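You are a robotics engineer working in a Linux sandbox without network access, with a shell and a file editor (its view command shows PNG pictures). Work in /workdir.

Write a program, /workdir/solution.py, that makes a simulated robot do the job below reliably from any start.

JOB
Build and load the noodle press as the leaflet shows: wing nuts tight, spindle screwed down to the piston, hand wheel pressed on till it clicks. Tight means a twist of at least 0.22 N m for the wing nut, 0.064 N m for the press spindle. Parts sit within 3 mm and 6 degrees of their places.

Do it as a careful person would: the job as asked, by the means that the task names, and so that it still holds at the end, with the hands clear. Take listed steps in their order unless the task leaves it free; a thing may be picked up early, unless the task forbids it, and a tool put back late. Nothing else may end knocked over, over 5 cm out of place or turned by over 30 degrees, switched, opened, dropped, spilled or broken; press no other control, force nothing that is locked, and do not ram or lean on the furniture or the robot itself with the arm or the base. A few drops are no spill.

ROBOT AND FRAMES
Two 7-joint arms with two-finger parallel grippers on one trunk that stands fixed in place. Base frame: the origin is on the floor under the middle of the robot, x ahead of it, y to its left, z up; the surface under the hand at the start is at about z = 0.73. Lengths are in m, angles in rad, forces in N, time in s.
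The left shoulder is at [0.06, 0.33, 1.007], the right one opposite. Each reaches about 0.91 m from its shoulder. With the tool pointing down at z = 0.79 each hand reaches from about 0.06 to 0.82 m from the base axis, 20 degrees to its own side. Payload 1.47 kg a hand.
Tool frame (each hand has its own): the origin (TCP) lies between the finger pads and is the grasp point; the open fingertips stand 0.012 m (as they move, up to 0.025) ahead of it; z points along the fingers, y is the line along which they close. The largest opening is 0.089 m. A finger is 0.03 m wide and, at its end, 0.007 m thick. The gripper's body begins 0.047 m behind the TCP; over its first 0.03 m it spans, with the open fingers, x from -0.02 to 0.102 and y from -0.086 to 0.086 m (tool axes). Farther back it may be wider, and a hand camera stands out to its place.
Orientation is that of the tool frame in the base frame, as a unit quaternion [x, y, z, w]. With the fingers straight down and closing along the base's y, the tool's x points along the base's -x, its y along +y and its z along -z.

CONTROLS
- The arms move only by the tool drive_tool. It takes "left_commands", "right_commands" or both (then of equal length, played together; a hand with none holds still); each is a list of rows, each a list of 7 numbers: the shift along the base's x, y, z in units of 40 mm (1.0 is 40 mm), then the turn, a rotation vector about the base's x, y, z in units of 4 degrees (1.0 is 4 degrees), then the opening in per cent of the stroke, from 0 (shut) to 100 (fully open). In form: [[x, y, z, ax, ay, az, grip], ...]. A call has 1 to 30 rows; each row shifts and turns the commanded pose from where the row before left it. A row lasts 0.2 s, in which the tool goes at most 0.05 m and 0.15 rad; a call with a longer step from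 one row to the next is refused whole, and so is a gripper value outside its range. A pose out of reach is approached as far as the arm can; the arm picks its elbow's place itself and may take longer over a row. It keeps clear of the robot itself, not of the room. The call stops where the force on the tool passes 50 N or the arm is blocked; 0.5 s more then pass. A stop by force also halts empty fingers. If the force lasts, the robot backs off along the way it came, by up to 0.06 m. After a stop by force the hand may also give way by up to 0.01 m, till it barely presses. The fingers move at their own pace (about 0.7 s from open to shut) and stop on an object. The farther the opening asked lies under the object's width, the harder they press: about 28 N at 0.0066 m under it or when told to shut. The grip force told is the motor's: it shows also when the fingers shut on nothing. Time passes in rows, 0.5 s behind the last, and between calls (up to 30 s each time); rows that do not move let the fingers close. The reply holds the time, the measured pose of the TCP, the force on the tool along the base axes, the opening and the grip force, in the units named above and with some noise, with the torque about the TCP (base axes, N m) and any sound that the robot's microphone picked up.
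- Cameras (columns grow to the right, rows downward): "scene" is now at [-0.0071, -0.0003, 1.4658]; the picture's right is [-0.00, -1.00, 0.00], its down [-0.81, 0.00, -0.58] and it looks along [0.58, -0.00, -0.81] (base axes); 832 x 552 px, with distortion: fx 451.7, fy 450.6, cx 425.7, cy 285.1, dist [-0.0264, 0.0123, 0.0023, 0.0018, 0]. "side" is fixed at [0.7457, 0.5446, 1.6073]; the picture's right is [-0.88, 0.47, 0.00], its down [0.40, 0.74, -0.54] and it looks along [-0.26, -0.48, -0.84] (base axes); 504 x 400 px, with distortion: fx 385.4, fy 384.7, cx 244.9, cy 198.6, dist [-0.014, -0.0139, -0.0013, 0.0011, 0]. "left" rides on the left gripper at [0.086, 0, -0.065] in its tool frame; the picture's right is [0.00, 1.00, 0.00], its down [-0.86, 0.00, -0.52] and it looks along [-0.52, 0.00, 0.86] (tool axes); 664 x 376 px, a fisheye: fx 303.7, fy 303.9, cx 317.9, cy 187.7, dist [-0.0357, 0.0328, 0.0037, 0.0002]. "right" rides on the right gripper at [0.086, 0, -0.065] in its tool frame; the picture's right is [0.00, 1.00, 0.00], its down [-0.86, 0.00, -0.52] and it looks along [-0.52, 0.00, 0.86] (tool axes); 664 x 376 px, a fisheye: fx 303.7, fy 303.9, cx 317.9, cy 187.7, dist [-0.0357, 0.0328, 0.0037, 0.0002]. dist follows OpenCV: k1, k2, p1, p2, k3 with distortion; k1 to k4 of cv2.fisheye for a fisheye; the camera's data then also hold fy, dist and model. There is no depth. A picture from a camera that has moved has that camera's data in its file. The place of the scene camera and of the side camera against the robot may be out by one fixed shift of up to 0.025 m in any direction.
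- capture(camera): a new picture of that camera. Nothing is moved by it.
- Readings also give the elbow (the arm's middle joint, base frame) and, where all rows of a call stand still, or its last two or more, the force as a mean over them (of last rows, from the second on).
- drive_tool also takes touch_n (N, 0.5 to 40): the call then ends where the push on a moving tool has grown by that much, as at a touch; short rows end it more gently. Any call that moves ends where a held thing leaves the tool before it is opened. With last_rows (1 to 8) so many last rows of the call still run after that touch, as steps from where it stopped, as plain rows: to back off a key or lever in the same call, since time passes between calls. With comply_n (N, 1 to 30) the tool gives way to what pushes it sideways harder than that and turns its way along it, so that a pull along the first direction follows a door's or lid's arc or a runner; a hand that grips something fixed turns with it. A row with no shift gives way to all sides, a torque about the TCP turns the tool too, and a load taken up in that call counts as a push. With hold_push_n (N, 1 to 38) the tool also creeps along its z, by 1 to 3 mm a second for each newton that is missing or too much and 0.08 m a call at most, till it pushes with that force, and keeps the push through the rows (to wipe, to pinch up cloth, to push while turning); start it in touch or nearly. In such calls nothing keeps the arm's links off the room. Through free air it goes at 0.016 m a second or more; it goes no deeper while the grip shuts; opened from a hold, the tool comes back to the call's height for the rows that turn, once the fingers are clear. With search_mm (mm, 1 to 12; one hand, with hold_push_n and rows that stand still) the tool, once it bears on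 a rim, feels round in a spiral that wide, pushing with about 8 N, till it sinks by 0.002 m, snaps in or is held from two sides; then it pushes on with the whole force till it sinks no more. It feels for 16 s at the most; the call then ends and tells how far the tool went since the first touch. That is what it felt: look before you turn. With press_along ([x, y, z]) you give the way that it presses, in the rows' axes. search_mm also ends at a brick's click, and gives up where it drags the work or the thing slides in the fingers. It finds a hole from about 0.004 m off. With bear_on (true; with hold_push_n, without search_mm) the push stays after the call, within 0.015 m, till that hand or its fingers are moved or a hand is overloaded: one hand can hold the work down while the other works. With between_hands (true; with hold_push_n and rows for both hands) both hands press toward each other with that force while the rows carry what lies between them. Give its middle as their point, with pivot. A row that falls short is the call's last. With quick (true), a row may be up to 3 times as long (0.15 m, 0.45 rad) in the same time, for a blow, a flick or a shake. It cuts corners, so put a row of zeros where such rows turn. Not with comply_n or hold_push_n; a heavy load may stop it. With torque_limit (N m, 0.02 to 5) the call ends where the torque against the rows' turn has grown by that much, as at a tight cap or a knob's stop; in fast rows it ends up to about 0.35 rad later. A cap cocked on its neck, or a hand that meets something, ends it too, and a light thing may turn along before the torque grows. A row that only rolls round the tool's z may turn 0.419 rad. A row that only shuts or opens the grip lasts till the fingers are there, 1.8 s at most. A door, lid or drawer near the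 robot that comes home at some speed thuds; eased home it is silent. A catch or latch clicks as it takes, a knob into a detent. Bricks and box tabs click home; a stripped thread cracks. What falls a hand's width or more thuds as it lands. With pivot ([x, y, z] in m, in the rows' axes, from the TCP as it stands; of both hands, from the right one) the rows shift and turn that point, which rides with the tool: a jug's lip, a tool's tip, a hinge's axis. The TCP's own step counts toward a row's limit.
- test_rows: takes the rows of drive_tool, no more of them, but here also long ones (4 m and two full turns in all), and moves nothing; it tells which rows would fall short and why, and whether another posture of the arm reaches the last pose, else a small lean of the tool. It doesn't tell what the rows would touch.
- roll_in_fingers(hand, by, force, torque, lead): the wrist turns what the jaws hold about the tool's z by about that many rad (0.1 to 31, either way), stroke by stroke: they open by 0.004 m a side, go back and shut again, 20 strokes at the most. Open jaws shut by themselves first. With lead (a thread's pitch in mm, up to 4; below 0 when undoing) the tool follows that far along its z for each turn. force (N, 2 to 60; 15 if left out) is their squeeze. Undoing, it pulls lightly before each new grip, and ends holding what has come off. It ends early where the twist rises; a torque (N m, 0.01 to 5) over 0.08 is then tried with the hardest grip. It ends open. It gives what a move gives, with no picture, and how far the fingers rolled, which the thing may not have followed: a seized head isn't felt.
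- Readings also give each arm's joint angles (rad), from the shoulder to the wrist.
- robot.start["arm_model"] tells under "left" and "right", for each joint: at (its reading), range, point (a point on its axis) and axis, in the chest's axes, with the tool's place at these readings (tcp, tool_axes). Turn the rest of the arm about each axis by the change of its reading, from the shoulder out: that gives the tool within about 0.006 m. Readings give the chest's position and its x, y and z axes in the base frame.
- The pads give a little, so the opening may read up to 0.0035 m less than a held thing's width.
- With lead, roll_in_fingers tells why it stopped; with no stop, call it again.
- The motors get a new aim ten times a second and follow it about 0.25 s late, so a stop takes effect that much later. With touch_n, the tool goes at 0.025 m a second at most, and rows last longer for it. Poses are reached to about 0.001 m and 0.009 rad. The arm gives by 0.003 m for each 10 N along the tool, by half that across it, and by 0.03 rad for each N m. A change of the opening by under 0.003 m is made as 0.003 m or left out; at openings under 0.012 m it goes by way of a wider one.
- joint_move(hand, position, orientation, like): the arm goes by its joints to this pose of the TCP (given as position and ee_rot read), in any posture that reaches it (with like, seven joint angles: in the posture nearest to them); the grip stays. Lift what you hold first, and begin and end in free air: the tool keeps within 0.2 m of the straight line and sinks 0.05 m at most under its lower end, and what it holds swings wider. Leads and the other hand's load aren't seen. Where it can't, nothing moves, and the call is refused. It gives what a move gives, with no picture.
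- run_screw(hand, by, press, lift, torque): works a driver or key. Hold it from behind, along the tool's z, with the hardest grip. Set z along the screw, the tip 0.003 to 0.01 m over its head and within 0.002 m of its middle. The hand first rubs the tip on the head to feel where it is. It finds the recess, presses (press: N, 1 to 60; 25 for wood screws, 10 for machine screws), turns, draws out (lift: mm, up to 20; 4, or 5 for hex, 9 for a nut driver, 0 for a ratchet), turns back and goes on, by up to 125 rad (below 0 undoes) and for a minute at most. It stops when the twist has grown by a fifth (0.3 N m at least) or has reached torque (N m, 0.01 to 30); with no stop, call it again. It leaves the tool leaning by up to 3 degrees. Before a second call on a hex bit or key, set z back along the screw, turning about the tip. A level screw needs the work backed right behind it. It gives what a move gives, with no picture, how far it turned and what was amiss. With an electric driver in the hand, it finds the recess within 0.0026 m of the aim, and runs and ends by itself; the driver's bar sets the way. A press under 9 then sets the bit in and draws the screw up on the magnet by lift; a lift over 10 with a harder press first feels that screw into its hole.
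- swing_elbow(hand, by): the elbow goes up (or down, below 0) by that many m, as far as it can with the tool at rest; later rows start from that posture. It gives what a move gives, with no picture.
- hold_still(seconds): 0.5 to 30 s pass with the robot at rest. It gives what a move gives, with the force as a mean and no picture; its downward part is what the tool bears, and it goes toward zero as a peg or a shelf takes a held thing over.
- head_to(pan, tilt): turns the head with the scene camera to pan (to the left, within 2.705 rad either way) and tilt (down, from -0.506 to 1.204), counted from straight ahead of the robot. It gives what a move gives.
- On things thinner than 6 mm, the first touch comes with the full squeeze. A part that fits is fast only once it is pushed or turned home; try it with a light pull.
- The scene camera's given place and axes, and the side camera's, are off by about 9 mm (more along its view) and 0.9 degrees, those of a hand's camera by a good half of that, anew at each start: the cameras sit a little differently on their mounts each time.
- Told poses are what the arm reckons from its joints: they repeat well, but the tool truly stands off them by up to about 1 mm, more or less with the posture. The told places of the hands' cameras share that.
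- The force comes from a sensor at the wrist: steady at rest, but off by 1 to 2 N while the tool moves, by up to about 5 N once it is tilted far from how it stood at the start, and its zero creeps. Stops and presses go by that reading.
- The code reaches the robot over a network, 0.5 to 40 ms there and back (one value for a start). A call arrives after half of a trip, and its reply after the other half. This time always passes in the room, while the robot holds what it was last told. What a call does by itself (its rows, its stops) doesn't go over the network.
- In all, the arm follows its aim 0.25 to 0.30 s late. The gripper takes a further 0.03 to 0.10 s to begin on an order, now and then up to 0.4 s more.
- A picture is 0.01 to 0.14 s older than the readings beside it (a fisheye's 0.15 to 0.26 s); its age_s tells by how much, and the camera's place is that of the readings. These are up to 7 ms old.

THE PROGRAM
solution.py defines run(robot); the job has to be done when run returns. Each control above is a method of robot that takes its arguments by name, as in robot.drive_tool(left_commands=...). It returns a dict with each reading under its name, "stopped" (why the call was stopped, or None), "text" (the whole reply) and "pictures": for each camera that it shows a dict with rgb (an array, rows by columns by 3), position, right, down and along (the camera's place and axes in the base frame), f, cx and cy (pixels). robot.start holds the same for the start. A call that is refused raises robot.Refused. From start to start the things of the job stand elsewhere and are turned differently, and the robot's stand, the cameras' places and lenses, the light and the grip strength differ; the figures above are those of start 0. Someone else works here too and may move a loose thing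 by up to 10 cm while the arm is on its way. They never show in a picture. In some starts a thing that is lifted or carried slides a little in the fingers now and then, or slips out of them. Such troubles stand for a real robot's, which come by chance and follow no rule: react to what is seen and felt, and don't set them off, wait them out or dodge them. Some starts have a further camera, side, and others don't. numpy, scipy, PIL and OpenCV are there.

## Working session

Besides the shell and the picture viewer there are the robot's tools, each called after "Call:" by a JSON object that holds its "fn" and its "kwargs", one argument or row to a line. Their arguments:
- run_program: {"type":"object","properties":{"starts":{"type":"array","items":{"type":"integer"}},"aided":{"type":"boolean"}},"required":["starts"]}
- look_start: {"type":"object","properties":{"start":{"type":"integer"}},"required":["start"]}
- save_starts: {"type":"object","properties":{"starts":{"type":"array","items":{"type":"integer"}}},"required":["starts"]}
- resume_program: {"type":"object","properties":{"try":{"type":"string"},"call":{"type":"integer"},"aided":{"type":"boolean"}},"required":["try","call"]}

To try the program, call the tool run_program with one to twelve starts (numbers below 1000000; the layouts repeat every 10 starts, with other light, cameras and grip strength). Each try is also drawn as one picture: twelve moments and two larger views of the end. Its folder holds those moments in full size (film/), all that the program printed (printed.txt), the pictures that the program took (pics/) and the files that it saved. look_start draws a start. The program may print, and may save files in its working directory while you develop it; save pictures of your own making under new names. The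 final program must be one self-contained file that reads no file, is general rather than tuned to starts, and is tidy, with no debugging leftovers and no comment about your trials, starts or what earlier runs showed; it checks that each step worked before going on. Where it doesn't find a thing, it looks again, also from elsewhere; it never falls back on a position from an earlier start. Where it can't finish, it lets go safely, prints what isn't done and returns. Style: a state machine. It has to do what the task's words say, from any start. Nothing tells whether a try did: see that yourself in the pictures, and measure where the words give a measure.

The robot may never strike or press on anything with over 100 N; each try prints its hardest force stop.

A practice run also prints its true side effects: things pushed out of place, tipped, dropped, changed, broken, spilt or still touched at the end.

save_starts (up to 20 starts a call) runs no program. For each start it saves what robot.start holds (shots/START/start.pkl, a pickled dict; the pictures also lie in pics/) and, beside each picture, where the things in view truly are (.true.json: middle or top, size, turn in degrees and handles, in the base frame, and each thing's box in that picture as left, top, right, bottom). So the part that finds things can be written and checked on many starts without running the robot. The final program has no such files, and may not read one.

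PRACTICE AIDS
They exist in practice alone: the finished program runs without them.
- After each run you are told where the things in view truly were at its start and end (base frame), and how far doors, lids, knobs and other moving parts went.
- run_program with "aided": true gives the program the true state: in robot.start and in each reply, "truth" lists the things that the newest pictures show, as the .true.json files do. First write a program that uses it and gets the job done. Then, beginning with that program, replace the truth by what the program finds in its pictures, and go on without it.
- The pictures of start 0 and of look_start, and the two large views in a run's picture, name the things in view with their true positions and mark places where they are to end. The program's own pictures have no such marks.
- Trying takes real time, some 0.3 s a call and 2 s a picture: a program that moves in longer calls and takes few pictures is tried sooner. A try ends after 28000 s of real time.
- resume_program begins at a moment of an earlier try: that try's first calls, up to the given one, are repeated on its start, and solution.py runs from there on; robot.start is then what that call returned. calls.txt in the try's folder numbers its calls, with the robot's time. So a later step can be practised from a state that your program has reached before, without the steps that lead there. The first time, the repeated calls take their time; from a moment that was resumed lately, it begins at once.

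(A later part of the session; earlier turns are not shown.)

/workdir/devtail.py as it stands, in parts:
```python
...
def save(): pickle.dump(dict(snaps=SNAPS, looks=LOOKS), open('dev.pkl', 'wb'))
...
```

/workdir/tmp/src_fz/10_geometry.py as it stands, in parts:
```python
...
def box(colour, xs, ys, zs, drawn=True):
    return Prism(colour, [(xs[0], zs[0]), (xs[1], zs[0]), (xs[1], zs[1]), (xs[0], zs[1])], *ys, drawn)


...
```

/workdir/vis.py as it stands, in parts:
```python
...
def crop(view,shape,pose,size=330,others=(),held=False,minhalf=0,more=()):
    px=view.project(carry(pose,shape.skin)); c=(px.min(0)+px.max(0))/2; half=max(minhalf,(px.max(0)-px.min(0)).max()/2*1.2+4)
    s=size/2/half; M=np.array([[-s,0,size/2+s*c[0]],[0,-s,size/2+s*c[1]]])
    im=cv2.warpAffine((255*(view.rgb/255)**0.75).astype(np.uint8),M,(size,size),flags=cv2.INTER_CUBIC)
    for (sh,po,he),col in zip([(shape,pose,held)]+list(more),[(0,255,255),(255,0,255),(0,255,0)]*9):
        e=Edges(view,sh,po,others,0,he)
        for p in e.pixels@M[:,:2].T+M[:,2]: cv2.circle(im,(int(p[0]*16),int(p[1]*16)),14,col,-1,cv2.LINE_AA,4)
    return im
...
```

Call:
{"fn": "run_program", "kwargs": {
  "starts": [100,101,102,103,104,105,106,107,108,109]
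}}

```text
start 100: the program ran to its end; ended at 1458 s after 714 calls; force stops 0; side effects: none; picture: runs/045_start100/film.png
truly, at the start (base frame, m): noodle press base middle [0.456, 0.031, 0.818], turned 1.0 degrees; noodle bowl middle [0.58, 0.177, 0.744], turned -83.0 degrees; bamboo sieve middle [0.555, 0.314, 0.749], turned -61.0 degrees; short pillar middle [0.665, 0.088, 0.755], turned -99.0 degrees; long pillar middle [0.428, 0.248, 0.765], turned -55.0 degrees; short pillar middle [0.765, 0.251, 0.755], turned 142.0 degrees; long pillar middle [0.374, 0.172, 0.765], turned 70.0 degrees; ring yoke middle [0.69, -0.053, 0.736], turned -90.0 degrees; press bridge middle [0.768, -0.02, 0.74], turned -90.0 degrees; brass die middle [0.414, -0.338, 0.742], turned 101.0 degrees; copper die middle [0.55, -0.33, 0.742], turned 149.0 degrees; black die middle [0.597, -0.16, 0.742], turned 90.0 degrees; red seal middle [0.717, -0.232, 0.756], turned -87.0 degrees; brass barrel middle [0.637, 0.324, 0.755], turned 178.0 degrees; rice dough middle [0.904, 0.259, 0.754], turned -66.0 degrees; wooden piston middle [0.728, 0.381, 0.742], turned 96.0 degrees
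truly, at the end (base frame, m): noodle press base middle [0.456, 0.031, 0.818], turned 1.0 degrees; noodle bowl middle [0.456, 0.045, 0.758], turned -67.0 degrees; bamboo sieve middle [0.456, 0.045, 0.767], turned -90.0 degrees; short pillar middle [0.362, 0.043, 0.769], turned -169.0 degrees; long pillar middle [0.551, 0.045, 0.841], turned -68.0 degrees; short pillar middle [0.552, 0.045, 0.769], turned 36.0 degrees; long pillar middle [0.362, 0.043, 0.841], turned 56.0 degrees; ring yoke middle [0.457, 0.044, 0.8], turned 1.0 degrees; press bridge middle [0.456, 0.044, 0.886], turned 0.0 degrees; brass die middle [0.457, 0.044, 0.806], turned 147.0 degrees; copper die middle [0.369, -0.002, 0.756], turned -150.0 degrees; black die middle [0.545, 0.0, 0.756], turned 121.0 degrees; red seal middle [0.457, 0.044, 0.808], turned -58.0 degrees; brass barrel middle [0.457, 0.044, 0.835], turned 148.0 degrees; rice dough middle [0.456, 0.044, 0.822], turned -124.0 degrees; wooden piston middle [0.457, 0.045, 0.858], turned 73.0 degrees

start 101: the program ran to its end; ended at 1528 s after 775 calls; force stops 0; side effects: none; picture: runs/045_start101/film.png
truly, at the start (base frame, m): noodle press base middle [0.568, -0.02, 0.818], turned -90.0 degrees; noodle bowl middle [0.55, 0.2, 0.744], turned -111.0 degrees; bamboo sieve middle [0.313, 0.135, 0.749], turned -74.0 degrees; short pillar middle [0.393, 0.23, 0.755], turned -13.0 degrees; long pillar middle [0.783, 0.345, 0.765], turned 30.0 degrees; short pillar middle [0.447, 0.07, 0.755], turned 80.0 degrees; long pillar middle [0.725, 0.325, 0.765], turned -58.0 degrees; ring yoke middle [0.691, -0.045, 0.736], turned 98.0 degrees; press bridge middle [0.768, -0.02, 0.74], turned -90.0 degrees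; brass die middle [0.425, -0.048, 0.742], turned -71.0 degrees; copper die middle [0.585, -0.307, 0.742], turned -142.0 degrees; black die middle [0.415, -0.155, 0.742], turned -141.0 degrees; red seal middle [0.713, -0.258, 0.756], turned -75.0 degrees; brass barrel middle [0.694, 0.459, 0.755], turned -30.0 degrees; rice dough middle [0.696, 0.115, 0.754], turned 16.0 degrees; wooden piston middle [0.55, 0.334, 0.742], turned 165.0 degrees
truly, at the end (base frame, m): noodle press base middle [0.568, -0.02, 0.818], turned -90.0 degrees; noodle bowl middle [0.58, -0.02, 0.758], turned -21.0 degrees; bamboo sieve middle [0.58, -0.02, 0.767], turned -105.0 degrees; short pillar middle [0.58, -0.115, 0.769], turned -36.0 degrees; long pillar middle [0.58, -0.115, 0.841], turned -9.0 degrees; short pillar middle [0.581, 0.075, 0.769], turned 62.0 degrees; long pillar middle [0.581, 0.074, 0.841], turned -92.0 degrees; ring yoke middle [0.581, -0.021, 0.8], turned -90.0 degrees; press bridge middle [0.581, -0.02, 0.886], turned -90.0 degrees; brass die middle [0.581, -0.021, 0.806], turned -86.0 degrees; copper die middle [0.536, 0.069, 0.756], turned -173.0 degrees; black die middle [0.535, -0.108, 0.756], turned -50.0 degrees; red seal middle [0.58, -0.022, 0.808], turned 49.0 degrees; brass barrel middle [0.58, -0.021, 0.835], turned -30.0 degrees; rice dough middle [0.58, -0.022, 0.822], turned 11.0 degrees; wooden piston middle [0.58, -0.021, 0.858], turned 139.0 degrees
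short pillar: stopped in row 10 (right hand): the held thing left the tool; the commanded pose is now the measured one
bridge: stopped in row 5 (right hand): the held thing left the tool; the commanded pose is now the measured one

start 102: the program ran to its end; ended at 2191 s after 1104 calls; force stops 0; side effects: none; picture: runs/045_start102/film.png
truly, at the start (base frame, m): noodle press base middle [0.56, -0.063, 0.818], turned -88.0 degrees; noodle bowl middle [0.33, 0.102, 0.744], turned -74.0 degrees; bamboo sieve middle [0.44, 0.366, 0.749], turned -87.0 degrees; short pillar middle [0.584, 0.129, 0.755], turned -59.0 degrees; long pillar middle [0.578, 0.208, 0.765], turned -27.0 degrees; short pillar middle [0.866, 0.302, 0.755], turned 169.0 degrees; long pillar middle [0.489, 0.255, 0.765], turned -165.0 degrees; ring yoke middle [0.689, -0.014, 0.736], turned -88.0 degrees; press bridge middle [0.761, 0.036, 0.74], turned -93.0 degrees; brass die middle [0.413, -0.098, 0.742], turned -148.0 degrees; copper die middle [0.485, -0.362, 0.742], turned -24.0 degrees; black die middle [0.564, -0.278, 0.742], turned 16.0 degrees; red seal middle [0.721, -0.245, 0.756], turned -90.0 degrees; brass barrel middle [0.585, 0.325, 0.755], turned -7.0 degrees; rice dough middle [0.627, 0.385, 0.754], turned 40.0 degrees; wooden piston middle [0.737, 0.341, 0.742], turned -125.0 degrees
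truly, at the end (base frame, m): noodle press base middle [0.559, -0.063, 0.818], turned -88.0 degrees; noodle bowl middle [0.572, -0.062, 0.758], turned -87.0 degrees; bamboo sieve middle [0.572, -0.062, 0.767], turned -129.0 degrees; short pillar middle [0.569, 0.032, 0.769], turned -127.0 degrees; long pillar middle [0.569, 0.032, 0.841], turned -37.0 degrees; short pillar middle [0.574, -0.158, 0.769], turned -139.0 degrees; long pillar middle [0.574, -0.158, 0.841], turned -132.0 degrees; ring yoke middle [0.572, -0.064, 0.8], turned 92.0 degrees; press bridge middle [0.571, -0.063, 0.886], turned -88.0 degrees; brass die middle [0.571, -0.064, 0.806], turned -146.0 degrees; copper die middle [0.524, 0.025, 0.756], turned 38.0 degrees; black die middle [0.529, -0.152, 0.756], turned 47.0 degrees; red seal middle [0.571, -0.065, 0.808], turned -123.0 degrees; brass barrel middle [0.571, -0.064, 0.835], turned -65.0 degrees; rice dough middle [0.57, -0.064, 0.822], turned 16.0 degrees; wooden piston middle [0.572, -0.063, 0.858], turned -165.0 degrees
bowl: stopped in row 5 (right hand): the held thing left the tool; the commanded pose is now the measured one
short pillar: stopped in row 5 (left hand): the held thing left the tool; the commanded pose is now the measured one
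short pillar: the part has swung in the fingers
short pillar: the part does not go into its seat
dough: stopped in row 17 (left hand): the held thing left the tool; the commanded pose is now the measured one
wing nut: stopped in row 30 (right hand): the held thing left the tool; the commanded pose is now the measured one
wing nut: the fingers did not shut on the part
wing nut: the fingers did not shut on the part
wing nut: the fingers did not shut on the part
wheel: stopped in row 4 (right hand): the held thing left the tool; the commanded pose is now the measured one

start 103: the program ran to its end; ended at 1527 s after 783 calls; force stops 0; side effects: none; picture: runs/045_start103/film.png
truly, at the start (base frame, m): noodle press base middle [0.461, 0.093, 0.818], turned 10.0 degrees; noodle bowl middle [0.414, 0.28, 0.744], turned 59.0 degrees; bamboo sieve middle [0.536, 0.267, 0.749], turned -99.0 degrees; short pillar middle [0.744, 0.477, 0.755], turned 32.0 degrees; long pillar middle [0.83, 0.326, 0.765], turned 124.0 degrees; short pillar middle [0.599, 0.312, 0.755], turned 179.0 degrees; long pillar middle [0.78, 0.364, 0.765], turned -146.0 degrees; ring yoke middle [0.7, -0.008, 0.736], turned -90.0 degrees; press bridge middle [0.768, 0.03, 0.74], turned -90.0 degrees; brass die middle [0.59, -0.067, 0.742], turned 89.0 degrees; copper die middle [0.294, -0.195, 0.742], turned -22.0 degrees; black die middle [0.501, -0.066, 0.742], turned 150.0 degrees; red seal middle [0.718, -0.22, 0.756], turned -87.0 degrees; brass barrel middle [0.651, 0.238, 0.755], turned 66.0 degrees; rice dough middle [0.568, 0.441, 0.754], turned 123.0 degrees; wooden piston middle [0.656, 0.338, 0.742], turned 168.0 degrees
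truly, at the end (base frame, m): noodle press base middle [0.462, 0.093, 0.818], turned 10.0 degrees; noodle bowl middle [0.46, 0.105, 0.758], turned 114.0 degrees; bamboo sieve middle [0.46, 0.105, 0.767], turned -130.0 degrees; short pillar middle [0.553, 0.123, 0.769], turned -91.0 degrees; long pillar middle [0.553, 0.123, 0.841], turned 112.0 degrees; short pillar middle [0.365, 0.09, 0.769], turned 13.0 degrees; long pillar middle [0.366, 0.09, 0.841], turned 91.0 degrees; ring yoke middle [0.459, 0.106, 0.8], turned 10.0 degrees; press bridge middle [0.459, 0.106, 0.886], turned 10.0 degrees; brass die middle [0.458, 0.107, 0.806], turned 85.0 degrees; copper die middle [0.381, 0.046, 0.756], turned 123.0 degrees; black die middle [0.554, 0.077, 0.756], turned -175.0 degrees; red seal middle [0.458, 0.106, 0.808], turned -121.0 degrees; brass barrel middle [0.458, 0.107, 0.835], turned 46.0 degrees; rice dough middle [0.458, 0.108, 0.822], turned 66.0 degrees; wooden piston middle [0.459, 0.106, 0.858], turned 135.0 degrees
black die: stopped in row 5 (left hand): the held thing left the tool; the commanded pose is now the measured one
sieve: stopped in row 6 (left hand): the held thing left the tool; the commanded pose is now the measured one

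start 104: the program ran to its end; ended at 1435 s after 729 calls; force stops 0; side effects: none; picture: runs/045_start104/film.png
truly, at the start (base frame, m): noodle press base middle [0.463, -0.094, 0.818], turned 178.0 degrees; noodle bowl middle [0.393, 0.25, 0.744], turned 4.0 degrees; bamboo sieve middle [0.59, 0.108, 0.749], turned 97.0 degrees; short pillar middle [0.516, 0.051, 0.755], turned -52.0 degrees; long pillar middle [0.574, 0.331, 0.765], turned -109.0 degrees; short pillar middle [0.723, 0.434, 0.755], turned 152.0 degrees; long pillar middle [0.601, 0.197, 0.765], turned 33.0 degrees; ring yoke middle [0.684, -0.071, 0.736], turned -89.0 degrees; press bridge middle [0.768, -0.02, 0.74], turned -90.0 degrees; brass die middle [0.525, -0.265, 0.742], turned 3.0 degrees; copper die middle [0.384, -0.306, 0.742], turned 78.0 degrees; black die middle [0.466, -0.387, 0.742], turned -120.0 degrees; red seal middle [0.721, -0.245, 0.756], turned -90.0 degrees; brass barrel middle [0.374, 0.104, 0.755], turned -31.0 degrees; rice dough middle [0.83, 0.276, 0.754], turned -128.0 degrees; wooden piston middle [0.626, 0.339, 0.742], turned -13.0 degrees
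truly, at the end (base frame, m): noodle press base middle [0.463, -0.094, 0.818], turned 178.0 degrees; noodle bowl middle [0.463, -0.107, 0.758], turned 62.0 degrees; bamboo sieve middle [0.463, -0.107, 0.767], turned 96.0 degrees; short pillar middle [0.557, -0.11, 0.769], turned -70.0 degrees; long pillar middle [0.367, -0.104, 0.841], turned -170.0 degrees; short pillar middle [0.368, -0.104, 0.769], turned 71.0 degrees; long pillar middle [0.558, -0.11, 0.841], turned -18.0 degrees; ring yoke middle [0.463, -0.107, 0.8], turned -2.0 degrees; press bridge middle [0.463, -0.107, 0.886], turned 178.0 degrees; brass die middle [0.463, -0.108, 0.806], turned 17.0 degrees; copper die middle [0.552, -0.065, 0.756], turned -58.0 degrees; black die middle [0.376, -0.059, 0.756], turned -95.0 degrees; red seal middle [0.463, -0.108, 0.808], turned -161.0 degrees; brass barrel middle [0.463, -0.107, 0.835], turned -63.0 degrees; rice dough middle [0.463, -0.107, 0.822], turned -146.0 degrees; wooden piston middle [0.463, -0.107, 0.858], turned -57.0 degrees
bridge: stopped in row 5 (right hand): the held thing left the tool; the commanded pose is now the measured one

start 105: the program ran to its end; ended at 1571 s after 812 calls; force stops 0; side effects: none; picture: runs/045_start105/film.png
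truly, at the start (base frame, m): noodle press base middle [0.438, -0.114, 0.818], turned -6.0 degrees; noodle bowl middle [0.376, 0.27, 0.744], turned -34.0 degrees; bamboo sieve middle [0.516, 0.209, 0.749], turned -165.0 degrees; short pillar middle [0.557, -0.005, 0.755], turned -72.0 degrees; long pillar middle [0.647, 0.262, 0.765], turned 83.0 degrees; short pillar middle [0.573, 0.139, 0.755], turned 83.0 degrees; long pillar middle [0.619, 0.396, 0.765], turned 165.0 degrees; ring yoke middle [0.688, 0.019, 0.736], turned -90.0 degrees; press bridge middle [0.767, 0.022, 0.74], turned -91.0 degrees; brass die middle [0.531, -0.238, 0.742], turned -93.0 degrees; copper die middle [0.507, -0.314, 0.742], turned -90.0 degrees; black die middle [0.622, -0.178, 0.742], turned -10.0 degrees; red seal middle [0.806, -0.195, 0.756], turned -118.0 degrees; brass barrel middle [0.736, 0.462, 0.755], turned -92.0 degrees; rice dough middle [0.764, 0.221, 0.754], turned -92.0 degrees; wooden piston middle [0.569, 0.3, 0.742], turned -116.0 degrees
truly, at the end (base frame, m): noodle press base middle [0.438, -0.114, 0.818], turned -6.0 degrees; noodle bowl middle [0.44, -0.1, 0.758], turned -54.0 degrees; bamboo sieve middle [0.44, -0.1, 0.767], turned 158.0 degrees; short pillar middle [0.345, -0.091, 0.769], turned -117.0 degrees; long pillar middle [0.344, -0.091, 0.841], turned 29.0 degrees; short pillar middle [0.534, -0.11, 0.769], turned -29.0 degrees; long pillar middle [0.534, -0.111, 0.841], turned 114.0 degrees; ring yoke middle [0.439, -0.101, 0.8], turned 174.0 degrees; press bridge middle [0.44, -0.101, 0.886], turned 174.0 degrees; brass die middle [0.439, -0.101, 0.806], turned -84.0 degrees; copper die middle [0.347, -0.137, 0.756], turned -21.0 degrees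; black die middle [0.522, -0.154, 0.756], turned 14.0 degrees; red seal middle [0.439, -0.102, 0.808], turned -58.0 degrees; brass barrel middle [0.439, -0.1, 0.835], turned -171.0 degrees; rice dough middle [0.439, -0.101, 0.822], turned -138.0 degrees; wooden piston middle [0.438, -0.101, 0.858], turned -170.0 degrees
dough: stopped in row 7 (left hand): the held thing left the tool; the commanded pose is now the measured one
bridge: the part is no longer where it was
spindle: the part does not go into its seat

start 106: the program ran to its end; ended at 1428 s after 709 calls; force stops 0; side effects: none; picture: runs/045_start106/film.png
truly, at the start (base frame, m): noodle press base middle [0.574, -0.014, 0.818], turned -89.0 degrees; noodle bowl middle [0.543, 0.194, 0.744], turned -99.0 degrees; bamboo sieve middle [0.533, 0.363, 0.749], turned 121.0 degrees; short pillar middle [0.415, 0.07, 0.755], turned -9.0 degrees; long pillar middle [0.805, 0.262, 0.765], turned -155.0 degrees; short pillar middle [0.659, 0.214, 0.755], turned 32.0 degrees; long pillar middle [0.361, 0.121, 0.765], turned 123.0 degrees; ring yoke middle [0.689, -0.029, 0.736], turned -90.0 degrees; press bridge middle [0.768, -0.02, 0.74], turned -90.0 degrees; brass die middle [0.437, -0.353, 0.742], turned 84.0 degrees; copper die middle [0.36, -0.264, 0.742], turned 33.0 degrees; black die middle [0.377, -0.159, 0.742], turned 123.0 degrees; red seal middle [0.732, -0.243, 0.756], turned -101.0 degrees; brass barrel middle [0.634, 0.31, 0.755], turned -114.0 degrees; rice dough middle [0.652, 0.152, 0.754], turned -96.0 degrees; wooden piston middle [0.746, 0.172, 0.742], turned -6.0 degrees
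truly, at the end (base frame, m): noodle press base middle [0.573, -0.015, 0.818], turned -89.0 degrees; noodle bowl middle [0.586, -0.013, 0.758], turned -7.0 degrees; bamboo sieve middle [0.586, -0.013, 0.767], turned 92.0 degrees; short pillar middle [0.588, -0.11, 0.769], turned -133.0 degrees; long pillar middle [0.588, -0.109, 0.841], turned 132.0 degrees; short pillar middle [0.585, 0.08, 0.769], turned 110.0 degrees; long pillar middle [0.585, 0.081, 0.841], turned 124.0 degrees; ring yoke middle [0.587, -0.015, 0.8], turned 91.0 degrees; press bridge middle [0.586, -0.014, 0.886], turned -89.0 degrees; brass die middle [0.586, -0.015, 0.806], turned 115.0 degrees; copper die middle [0.539, 0.072, 0.756], turned 80.0 degrees; black die middle [0.543, -0.102, 0.756], turned -145.0 degrees; red seal middle [0.586, -0.015, 0.808], turned -133.0 degrees; brass barrel middle [0.586, -0.015, 0.835], turned -143.0 degrees; rice dough middle [0.585, -0.015, 0.822], turned -104.0 degrees; wooden piston middle [0.585, -0.015, 0.858], turned -51.0 degrees

start 107: the program ran to its end; ended at 1483 s after 765 calls; force stops 0; side effects: none; picture: runs/045_start107/film.png
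truly, at the start (base frame, m): noodle press base middle [0.551, 0.048, 0.818], turned -85.0 degrees; noodle bowl middle [0.445, 0.281, 0.744], turned -176.0 degrees; bamboo sieve middle [0.581, 0.412, 0.749], turned 83.0 degrees; short pillar middle [0.677, 0.478, 0.755], turned -28.0 degrees; long pillar middle [0.413, 0.054, 0.765], turned 80.0 degrees; short pillar middle [0.802, 0.316, 0.755], turned -62.0 degrees; long pillar middle [0.511, 0.41, 0.765], turned -160.0 degrees; ring yoke middle [0.688, 0.057, 0.736], turned -91.0 degrees; press bridge middle [0.763, 0.032, 0.74], turned -91.0 degrees; brass die middle [0.518, -0.263, 0.742], turned 90.0 degrees; copper die middle [0.774, -0.369, 0.742], turned -96.0 degrees; black die middle [0.388, -0.11, 0.742], turned -53.0 degrees; red seal middle [0.726, -0.191, 0.756], turned -93.0 degrees; brass barrel middle [0.68, 0.268, 0.755], turned 56.0 degrees; rice dough middle [0.747, 0.266, 0.754], turned 78.0 degrees; wooden piston middle [0.739, 0.429, 0.742], turned 169.0 degrees
truly, at the end (base frame, m): noodle press base middle [0.551, 0.047, 0.818], turned -86.0 degrees; noodle bowl middle [0.563, 0.049, 0.758], turned -82.0 degrees; bamboo sieve middle [0.564, 0.049, 0.767], turned 43.0 degrees; short pillar middle [0.571, -0.046, 0.769], turned -81.0 degrees; long pillar middle [0.556, 0.143, 0.841], turned 99.0 degrees; short pillar middle [0.556, 0.143, 0.769], turned -117.0 degrees; long pillar middle [0.571, -0.047, 0.841], turned 138.0 degrees; ring yoke middle [0.564, 0.048, 0.8], turned 94.0 degrees; press bridge middle [0.564, 0.049, 0.886], turned -86.0 degrees; brass die middle [0.564, 0.048, 0.806], turned 112.0 degrees; copper die middle [0.512, 0.133, 0.756], turned -76.0 degrees;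 black die middle [0.526, -0.043, 0.756], turned -138.0 degrees; red seal middle [0.565, 0.047, 0.808], turned -68.0 degrees; brass barrel middle [0.564, 0.048, 0.835], turned 30.0 degrees; rice dough middle [0.565, 0.047, 0.822], turned 93.0 degrees; wooden piston middle [0.564, 0.048, 0.858], turned 127.0 degrees
spindle: the part is not seen where it was left

start 108: the program ran to its end; ended at 1595 s after 825 calls; force stops 0; side effects: none; picture: runs/045_start108/film.png
truly, at the start (base frame, m): noodle press base middle [0.519, -0.115, 0.818], turned -90.0 degrees; noodle bowl middle [0.754, 0.315, 0.744], turned -147.0 degrees; bamboo sieve middle [0.607, 0.205, 0.749], turned -129.0 degrees; short pillar middle [0.396, 0.113, 0.755], turned 63.0 degrees; long pillar middle [0.422, -0.017, 0.765], turned -105.0 degrees; short pillar middle [0.73, 0.217, 0.755], turned 41.0 degrees; long pillar middle [0.461, 0.145, 0.765], turned -150.0 degrees; ring yoke middle [0.668, -0.066, 0.736], turned -96.0 degrees; press bridge middle [0.768, -0.12, 0.74], turned -90.0 degrees; brass die middle [0.381, -0.416, 0.742], turned -147.0 degrees; copper die middle [0.624, -0.37, 0.742], turned -111.0 degrees; black die middle [0.38, -0.284, 0.742], turned -61.0 degrees; red seal middle [0.721, -0.345, 0.756], turned -90.0 degrees; brass barrel middle [0.697, 0.141, 0.755], turned -159.0 degrees; rice dough middle [0.575, 0.117, 0.754], turned -26.0 degrees; wooden piston middle [0.333, 0.166, 0.742], turned 52.0 degrees
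truly, at the end (base frame, m): noodle press base middle [0.518, -0.116, 0.818], turned -90.0 degrees; noodle bowl middle [0.53, -0.115, 0.758], turned 136.0 degrees; bamboo sieve middle [0.531, -0.116, 0.767], turned -157.0 degrees; short pillar middle [0.531, -0.021, 0.769], turned -107.0 degrees; long pillar middle [0.531, -0.02, 0.841], turned -111.0 degrees; short pillar middle [0.532, -0.21, 0.769], turned 68.0 degrees; long pillar middle [0.532, -0.21, 0.841], turned -165.0 degrees; ring yoke middle [0.532, -0.116, 0.8], turned -90.0 degrees; press bridge middle [0.532, -0.116, 0.886], turned -90.0 degrees; brass die middle [0.531, -0.117, 0.806], turned -99.0 degrees; copper die middle [0.486, -0.028, 0.756], turned -140.0 degrees; black die middle [0.487, -0.204, 0.756], turned -31.0 degrees; red seal middle [0.531, -0.117, 0.808], turned 45.0 degrees; brass barrel middle [0.531, -0.116, 0.835], turned 171.0 degrees; rice dough middle [0.53, -0.117, 0.822], turned -59.0 degrees; wooden piston middle [0.53, -0.116, 0.858], turned 18.0 degrees
sieve: the part is no longer where it was
sieve: stopped in row 8 (left hand): the held thing left the tool; the commanded pose is now the measured one
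bridge: stopped in row 5 (right hand): the held thing left the tool; the commanded pose is now the measured one
wheel: stopped in row 7 (right hand): the held thing left the tool; the commanded pose is now the measured one

start 109: the program ran to its end; ended at 1440 s after 713 calls; force stops 0; side effects: none; picture: runs/045_start109/film.png
truly, at the start (base frame, m): noodle press base middle [0.568, -0.02, 0.818], turned -90.0 degrees; noodle bowl middle [0.378, 0.286, 0.744], turned 107.0 degrees; bamboo sieve middle [0.779, 0.362, 0.749], turned -104.0 degrees; short pillar middle [0.479, 0.203, 0.755], turned -131.0 degrees; long pillar middle [0.509, 0.315, 0.765], turned 85.0 degrees; short pillar middle [0.609, 0.367, 0.755], turned -19.0 degrees; long pillar middle [0.584, 0.217, 0.765], turned 164.0 degrees; ring yoke middle [0.692, -0.029, 0.736], turned -93.0 degrees; press bridge middle [0.763, -0.023, 0.74], turned -88.0 degrees; brass die middle [0.469, -0.237, 0.742], turned -79.0 degrees; copper die middle [0.383, -0.208, 0.742], turned 80.0 degrees; black die middle [0.408, -0.326, 0.742], turned -164.0 degrees; red seal middle [0.732, -0.232, 0.756], turned -84.0 degrees; brass barrel middle [0.61, 0.283, 0.755], turned -163.0 degrees; rice dough middle [0.7, 0.122, 0.754], turned -136.0 degrees; wooden piston middle [0.4, 0.077, 0.742], turned 6.0 degrees
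truly, at the end (base frame, m): noodle press base middle [0.568, -0.02, 0.818], turned -90.0 degrees; noodle bowl middle [0.581, -0.019, 0.758], turned -119.0 degrees; bamboo sieve middle [0.582, -0.018, 0.767], turned -165.0 degrees; short pillar middle [0.581, 0.075, 0.769], turned -169.0 degrees; long pillar middle [0.581, -0.115, 0.841], turned -18.0 degrees; short pillar middle [0.581, -0.114, 0.769], turned 29.0 degrees; long pillar middle [0.581, 0.075, 0.841], turned 151.0 degrees; ring yoke middle [0.581, -0.02, 0.8], turned 90.0 degrees; press bridge middle [0.581, -0.019, 0.886], turned -90.0 degrees; brass die middle [0.581, -0.021, 0.806], turned -63.0 degrees; copper die middle [0.536, 0.068, 0.756], turned 125.0 degrees; black die middle [0.536, -0.108, 0.756], turned -122.0 degrees; brass barrel middle [0.582, -0.021, 0.835], turned 137.0 degrees; rice dough middle [0.58, -0.02, 0.822], turned -152.0 degrees; wooden piston middle [0.581, -0.021, 0.858], turned 2.0 degrees; wing nut middle [0.581, -0.115, 0.898], turned 111.0 degrees
black die: the hand met something on its way to the part
```

```bash
cd /workdir && python3 - <<'EOF'
import glob
from PIL import Image, ImageDraw
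def pics(k): return sorted(glob.glob(f'runs/045_start{k}/pics/*.png'),key=lambda f:int(f.split('/')[-1].split('_')[0]))
def sheet(items,box,size,cols,out):
    W=Image.new('RGB',(size[0]*cols,size[1]*((len(items)+cols-1)//cols)))
    for i,(t,f) in enumerate(items):
        im=Image.open(f).convert('RGB').rotate(180); w=im.width
        im=im.crop((w//2+box[0],box[1],w//2+box[2],box[3])).resize(size,Image.LANCZOS)
        ImageDraw.Draw(im).text((3,3),t+' '+f.split('/')[-1],fill=(255,0,255))
        W.paste(im,(i%cols*size[0],i//cols*size[1]))
    W.save(out)
sheet([(str(k),pics(k)[-1]) for k in range(100,110)],(-170,0,190,376),(360,376),4,'tmp/end45.png')
n=lambda f:int(f.split('/')[-1].split('_')[0])
sheet([('',f) for f in pics(109) if 290<n(f)<390],(-130,20,150,320),(224,240),7,'tmp/s109.png')
EOF
```

```text
(no output)
```

View /workdir/tmp/end45.png

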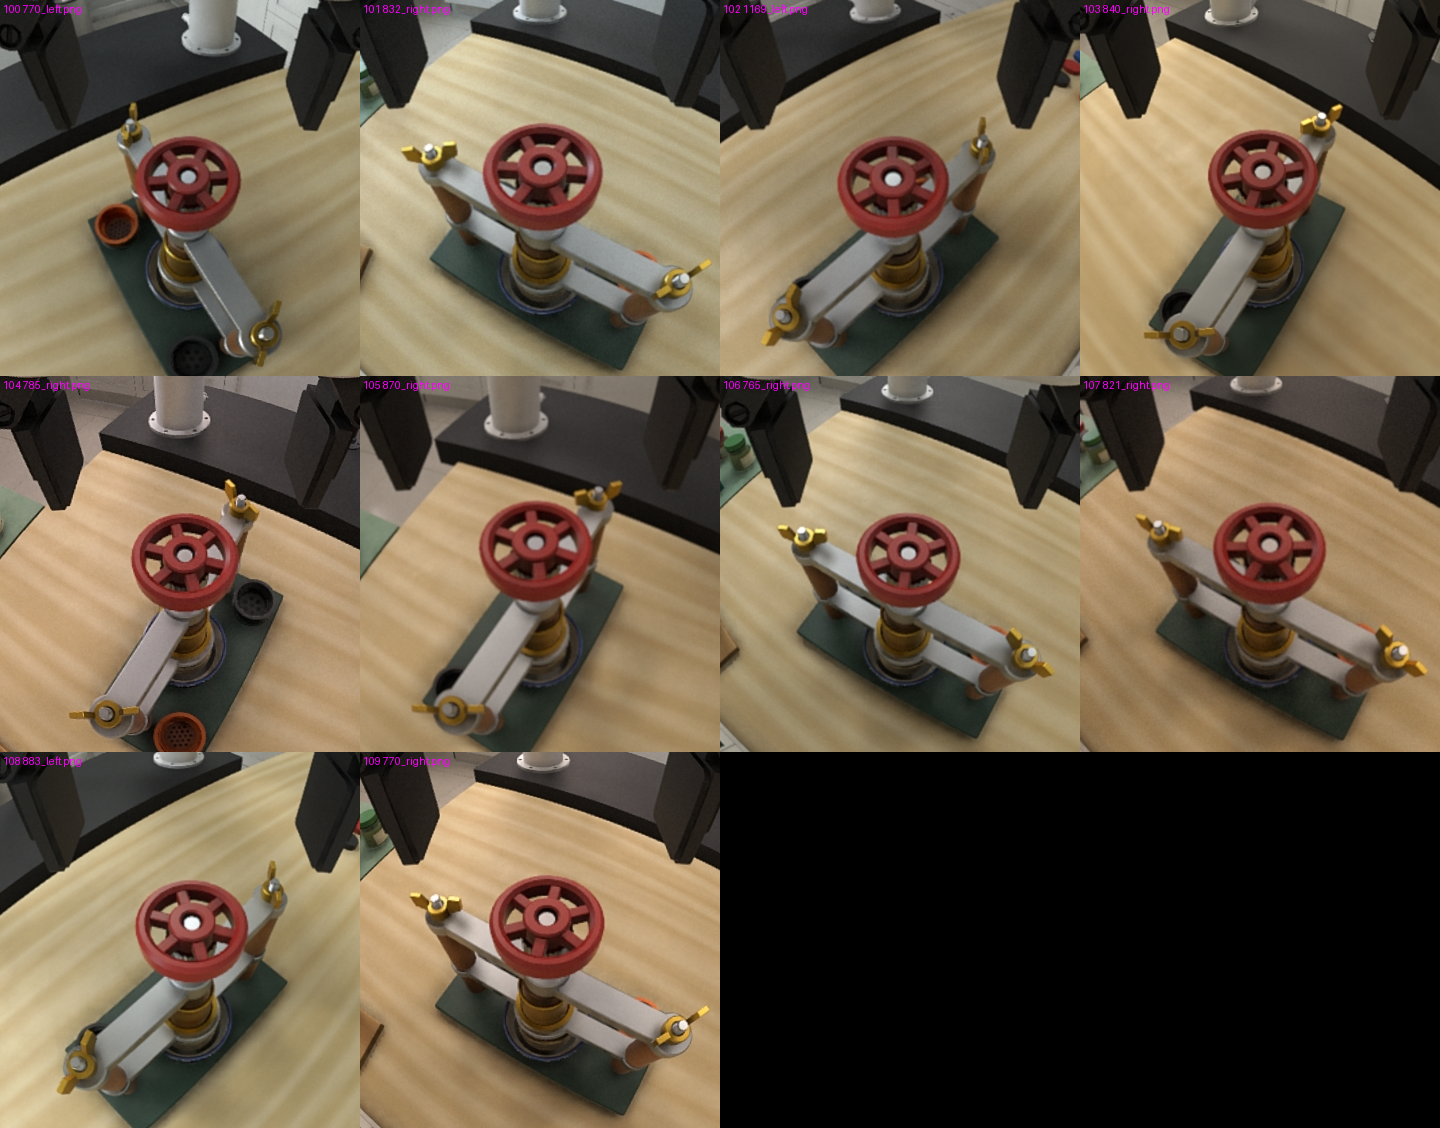

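View /workdir/tmp/s109.png

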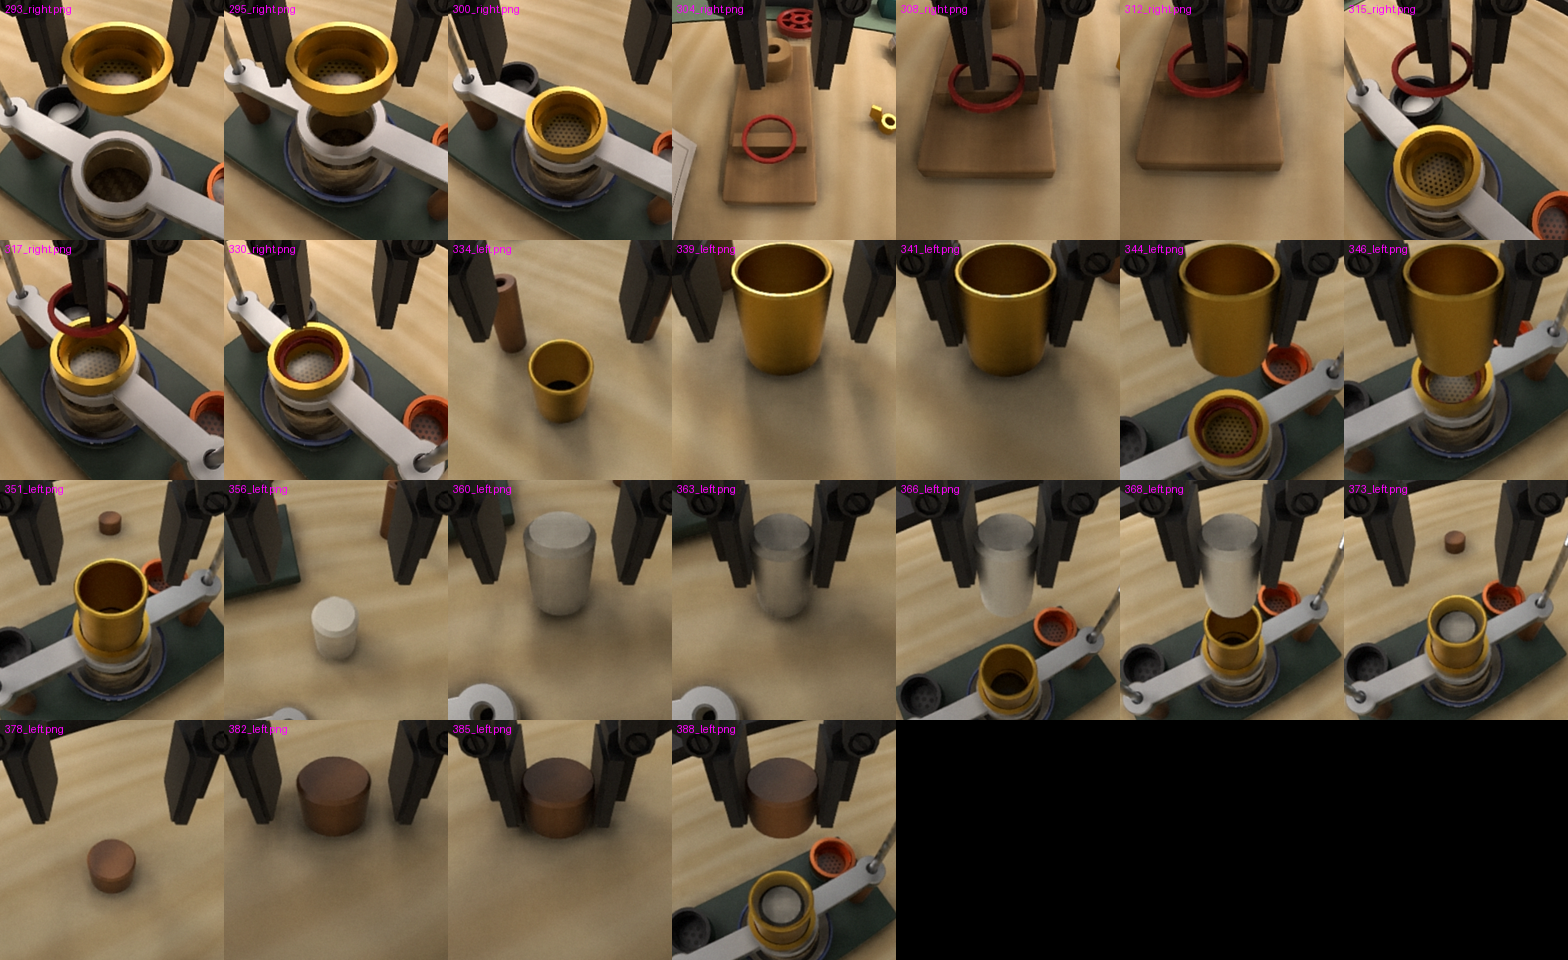

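```bash
cd /workdir && cmp solution.py runs/045_start100/solution.py && echo "solution.py is the tested file"; cat runs/045_start10?/printed.txt | sed -E 's/^[a-z ]+: //; s/stopped in row [0-9]+ \((left|right) hand\): //; s/;.*//' | sort | uniq -c; echo "tries with slips: $(grep -l 'left the tool' runs/045_start10?/printed.txt | wc -l)"; grep -c "Not done" runs/045_start10?/printed.txt | cut -d: -f2 | tr '\n' ' '
```

```text
solution.py is the tested file
      3 the fingers did not shut on the part
      1 the hand met something on its way to the part
     14 the held thing left the tool
      2 the part does not go into its seat
      1 the part has swung in the fingers
      2 the part is no longer where it was
      1 the part is not seen where it was left
tries with slips: 6
0 0 0 0 0 0 0 0 0 0 
```

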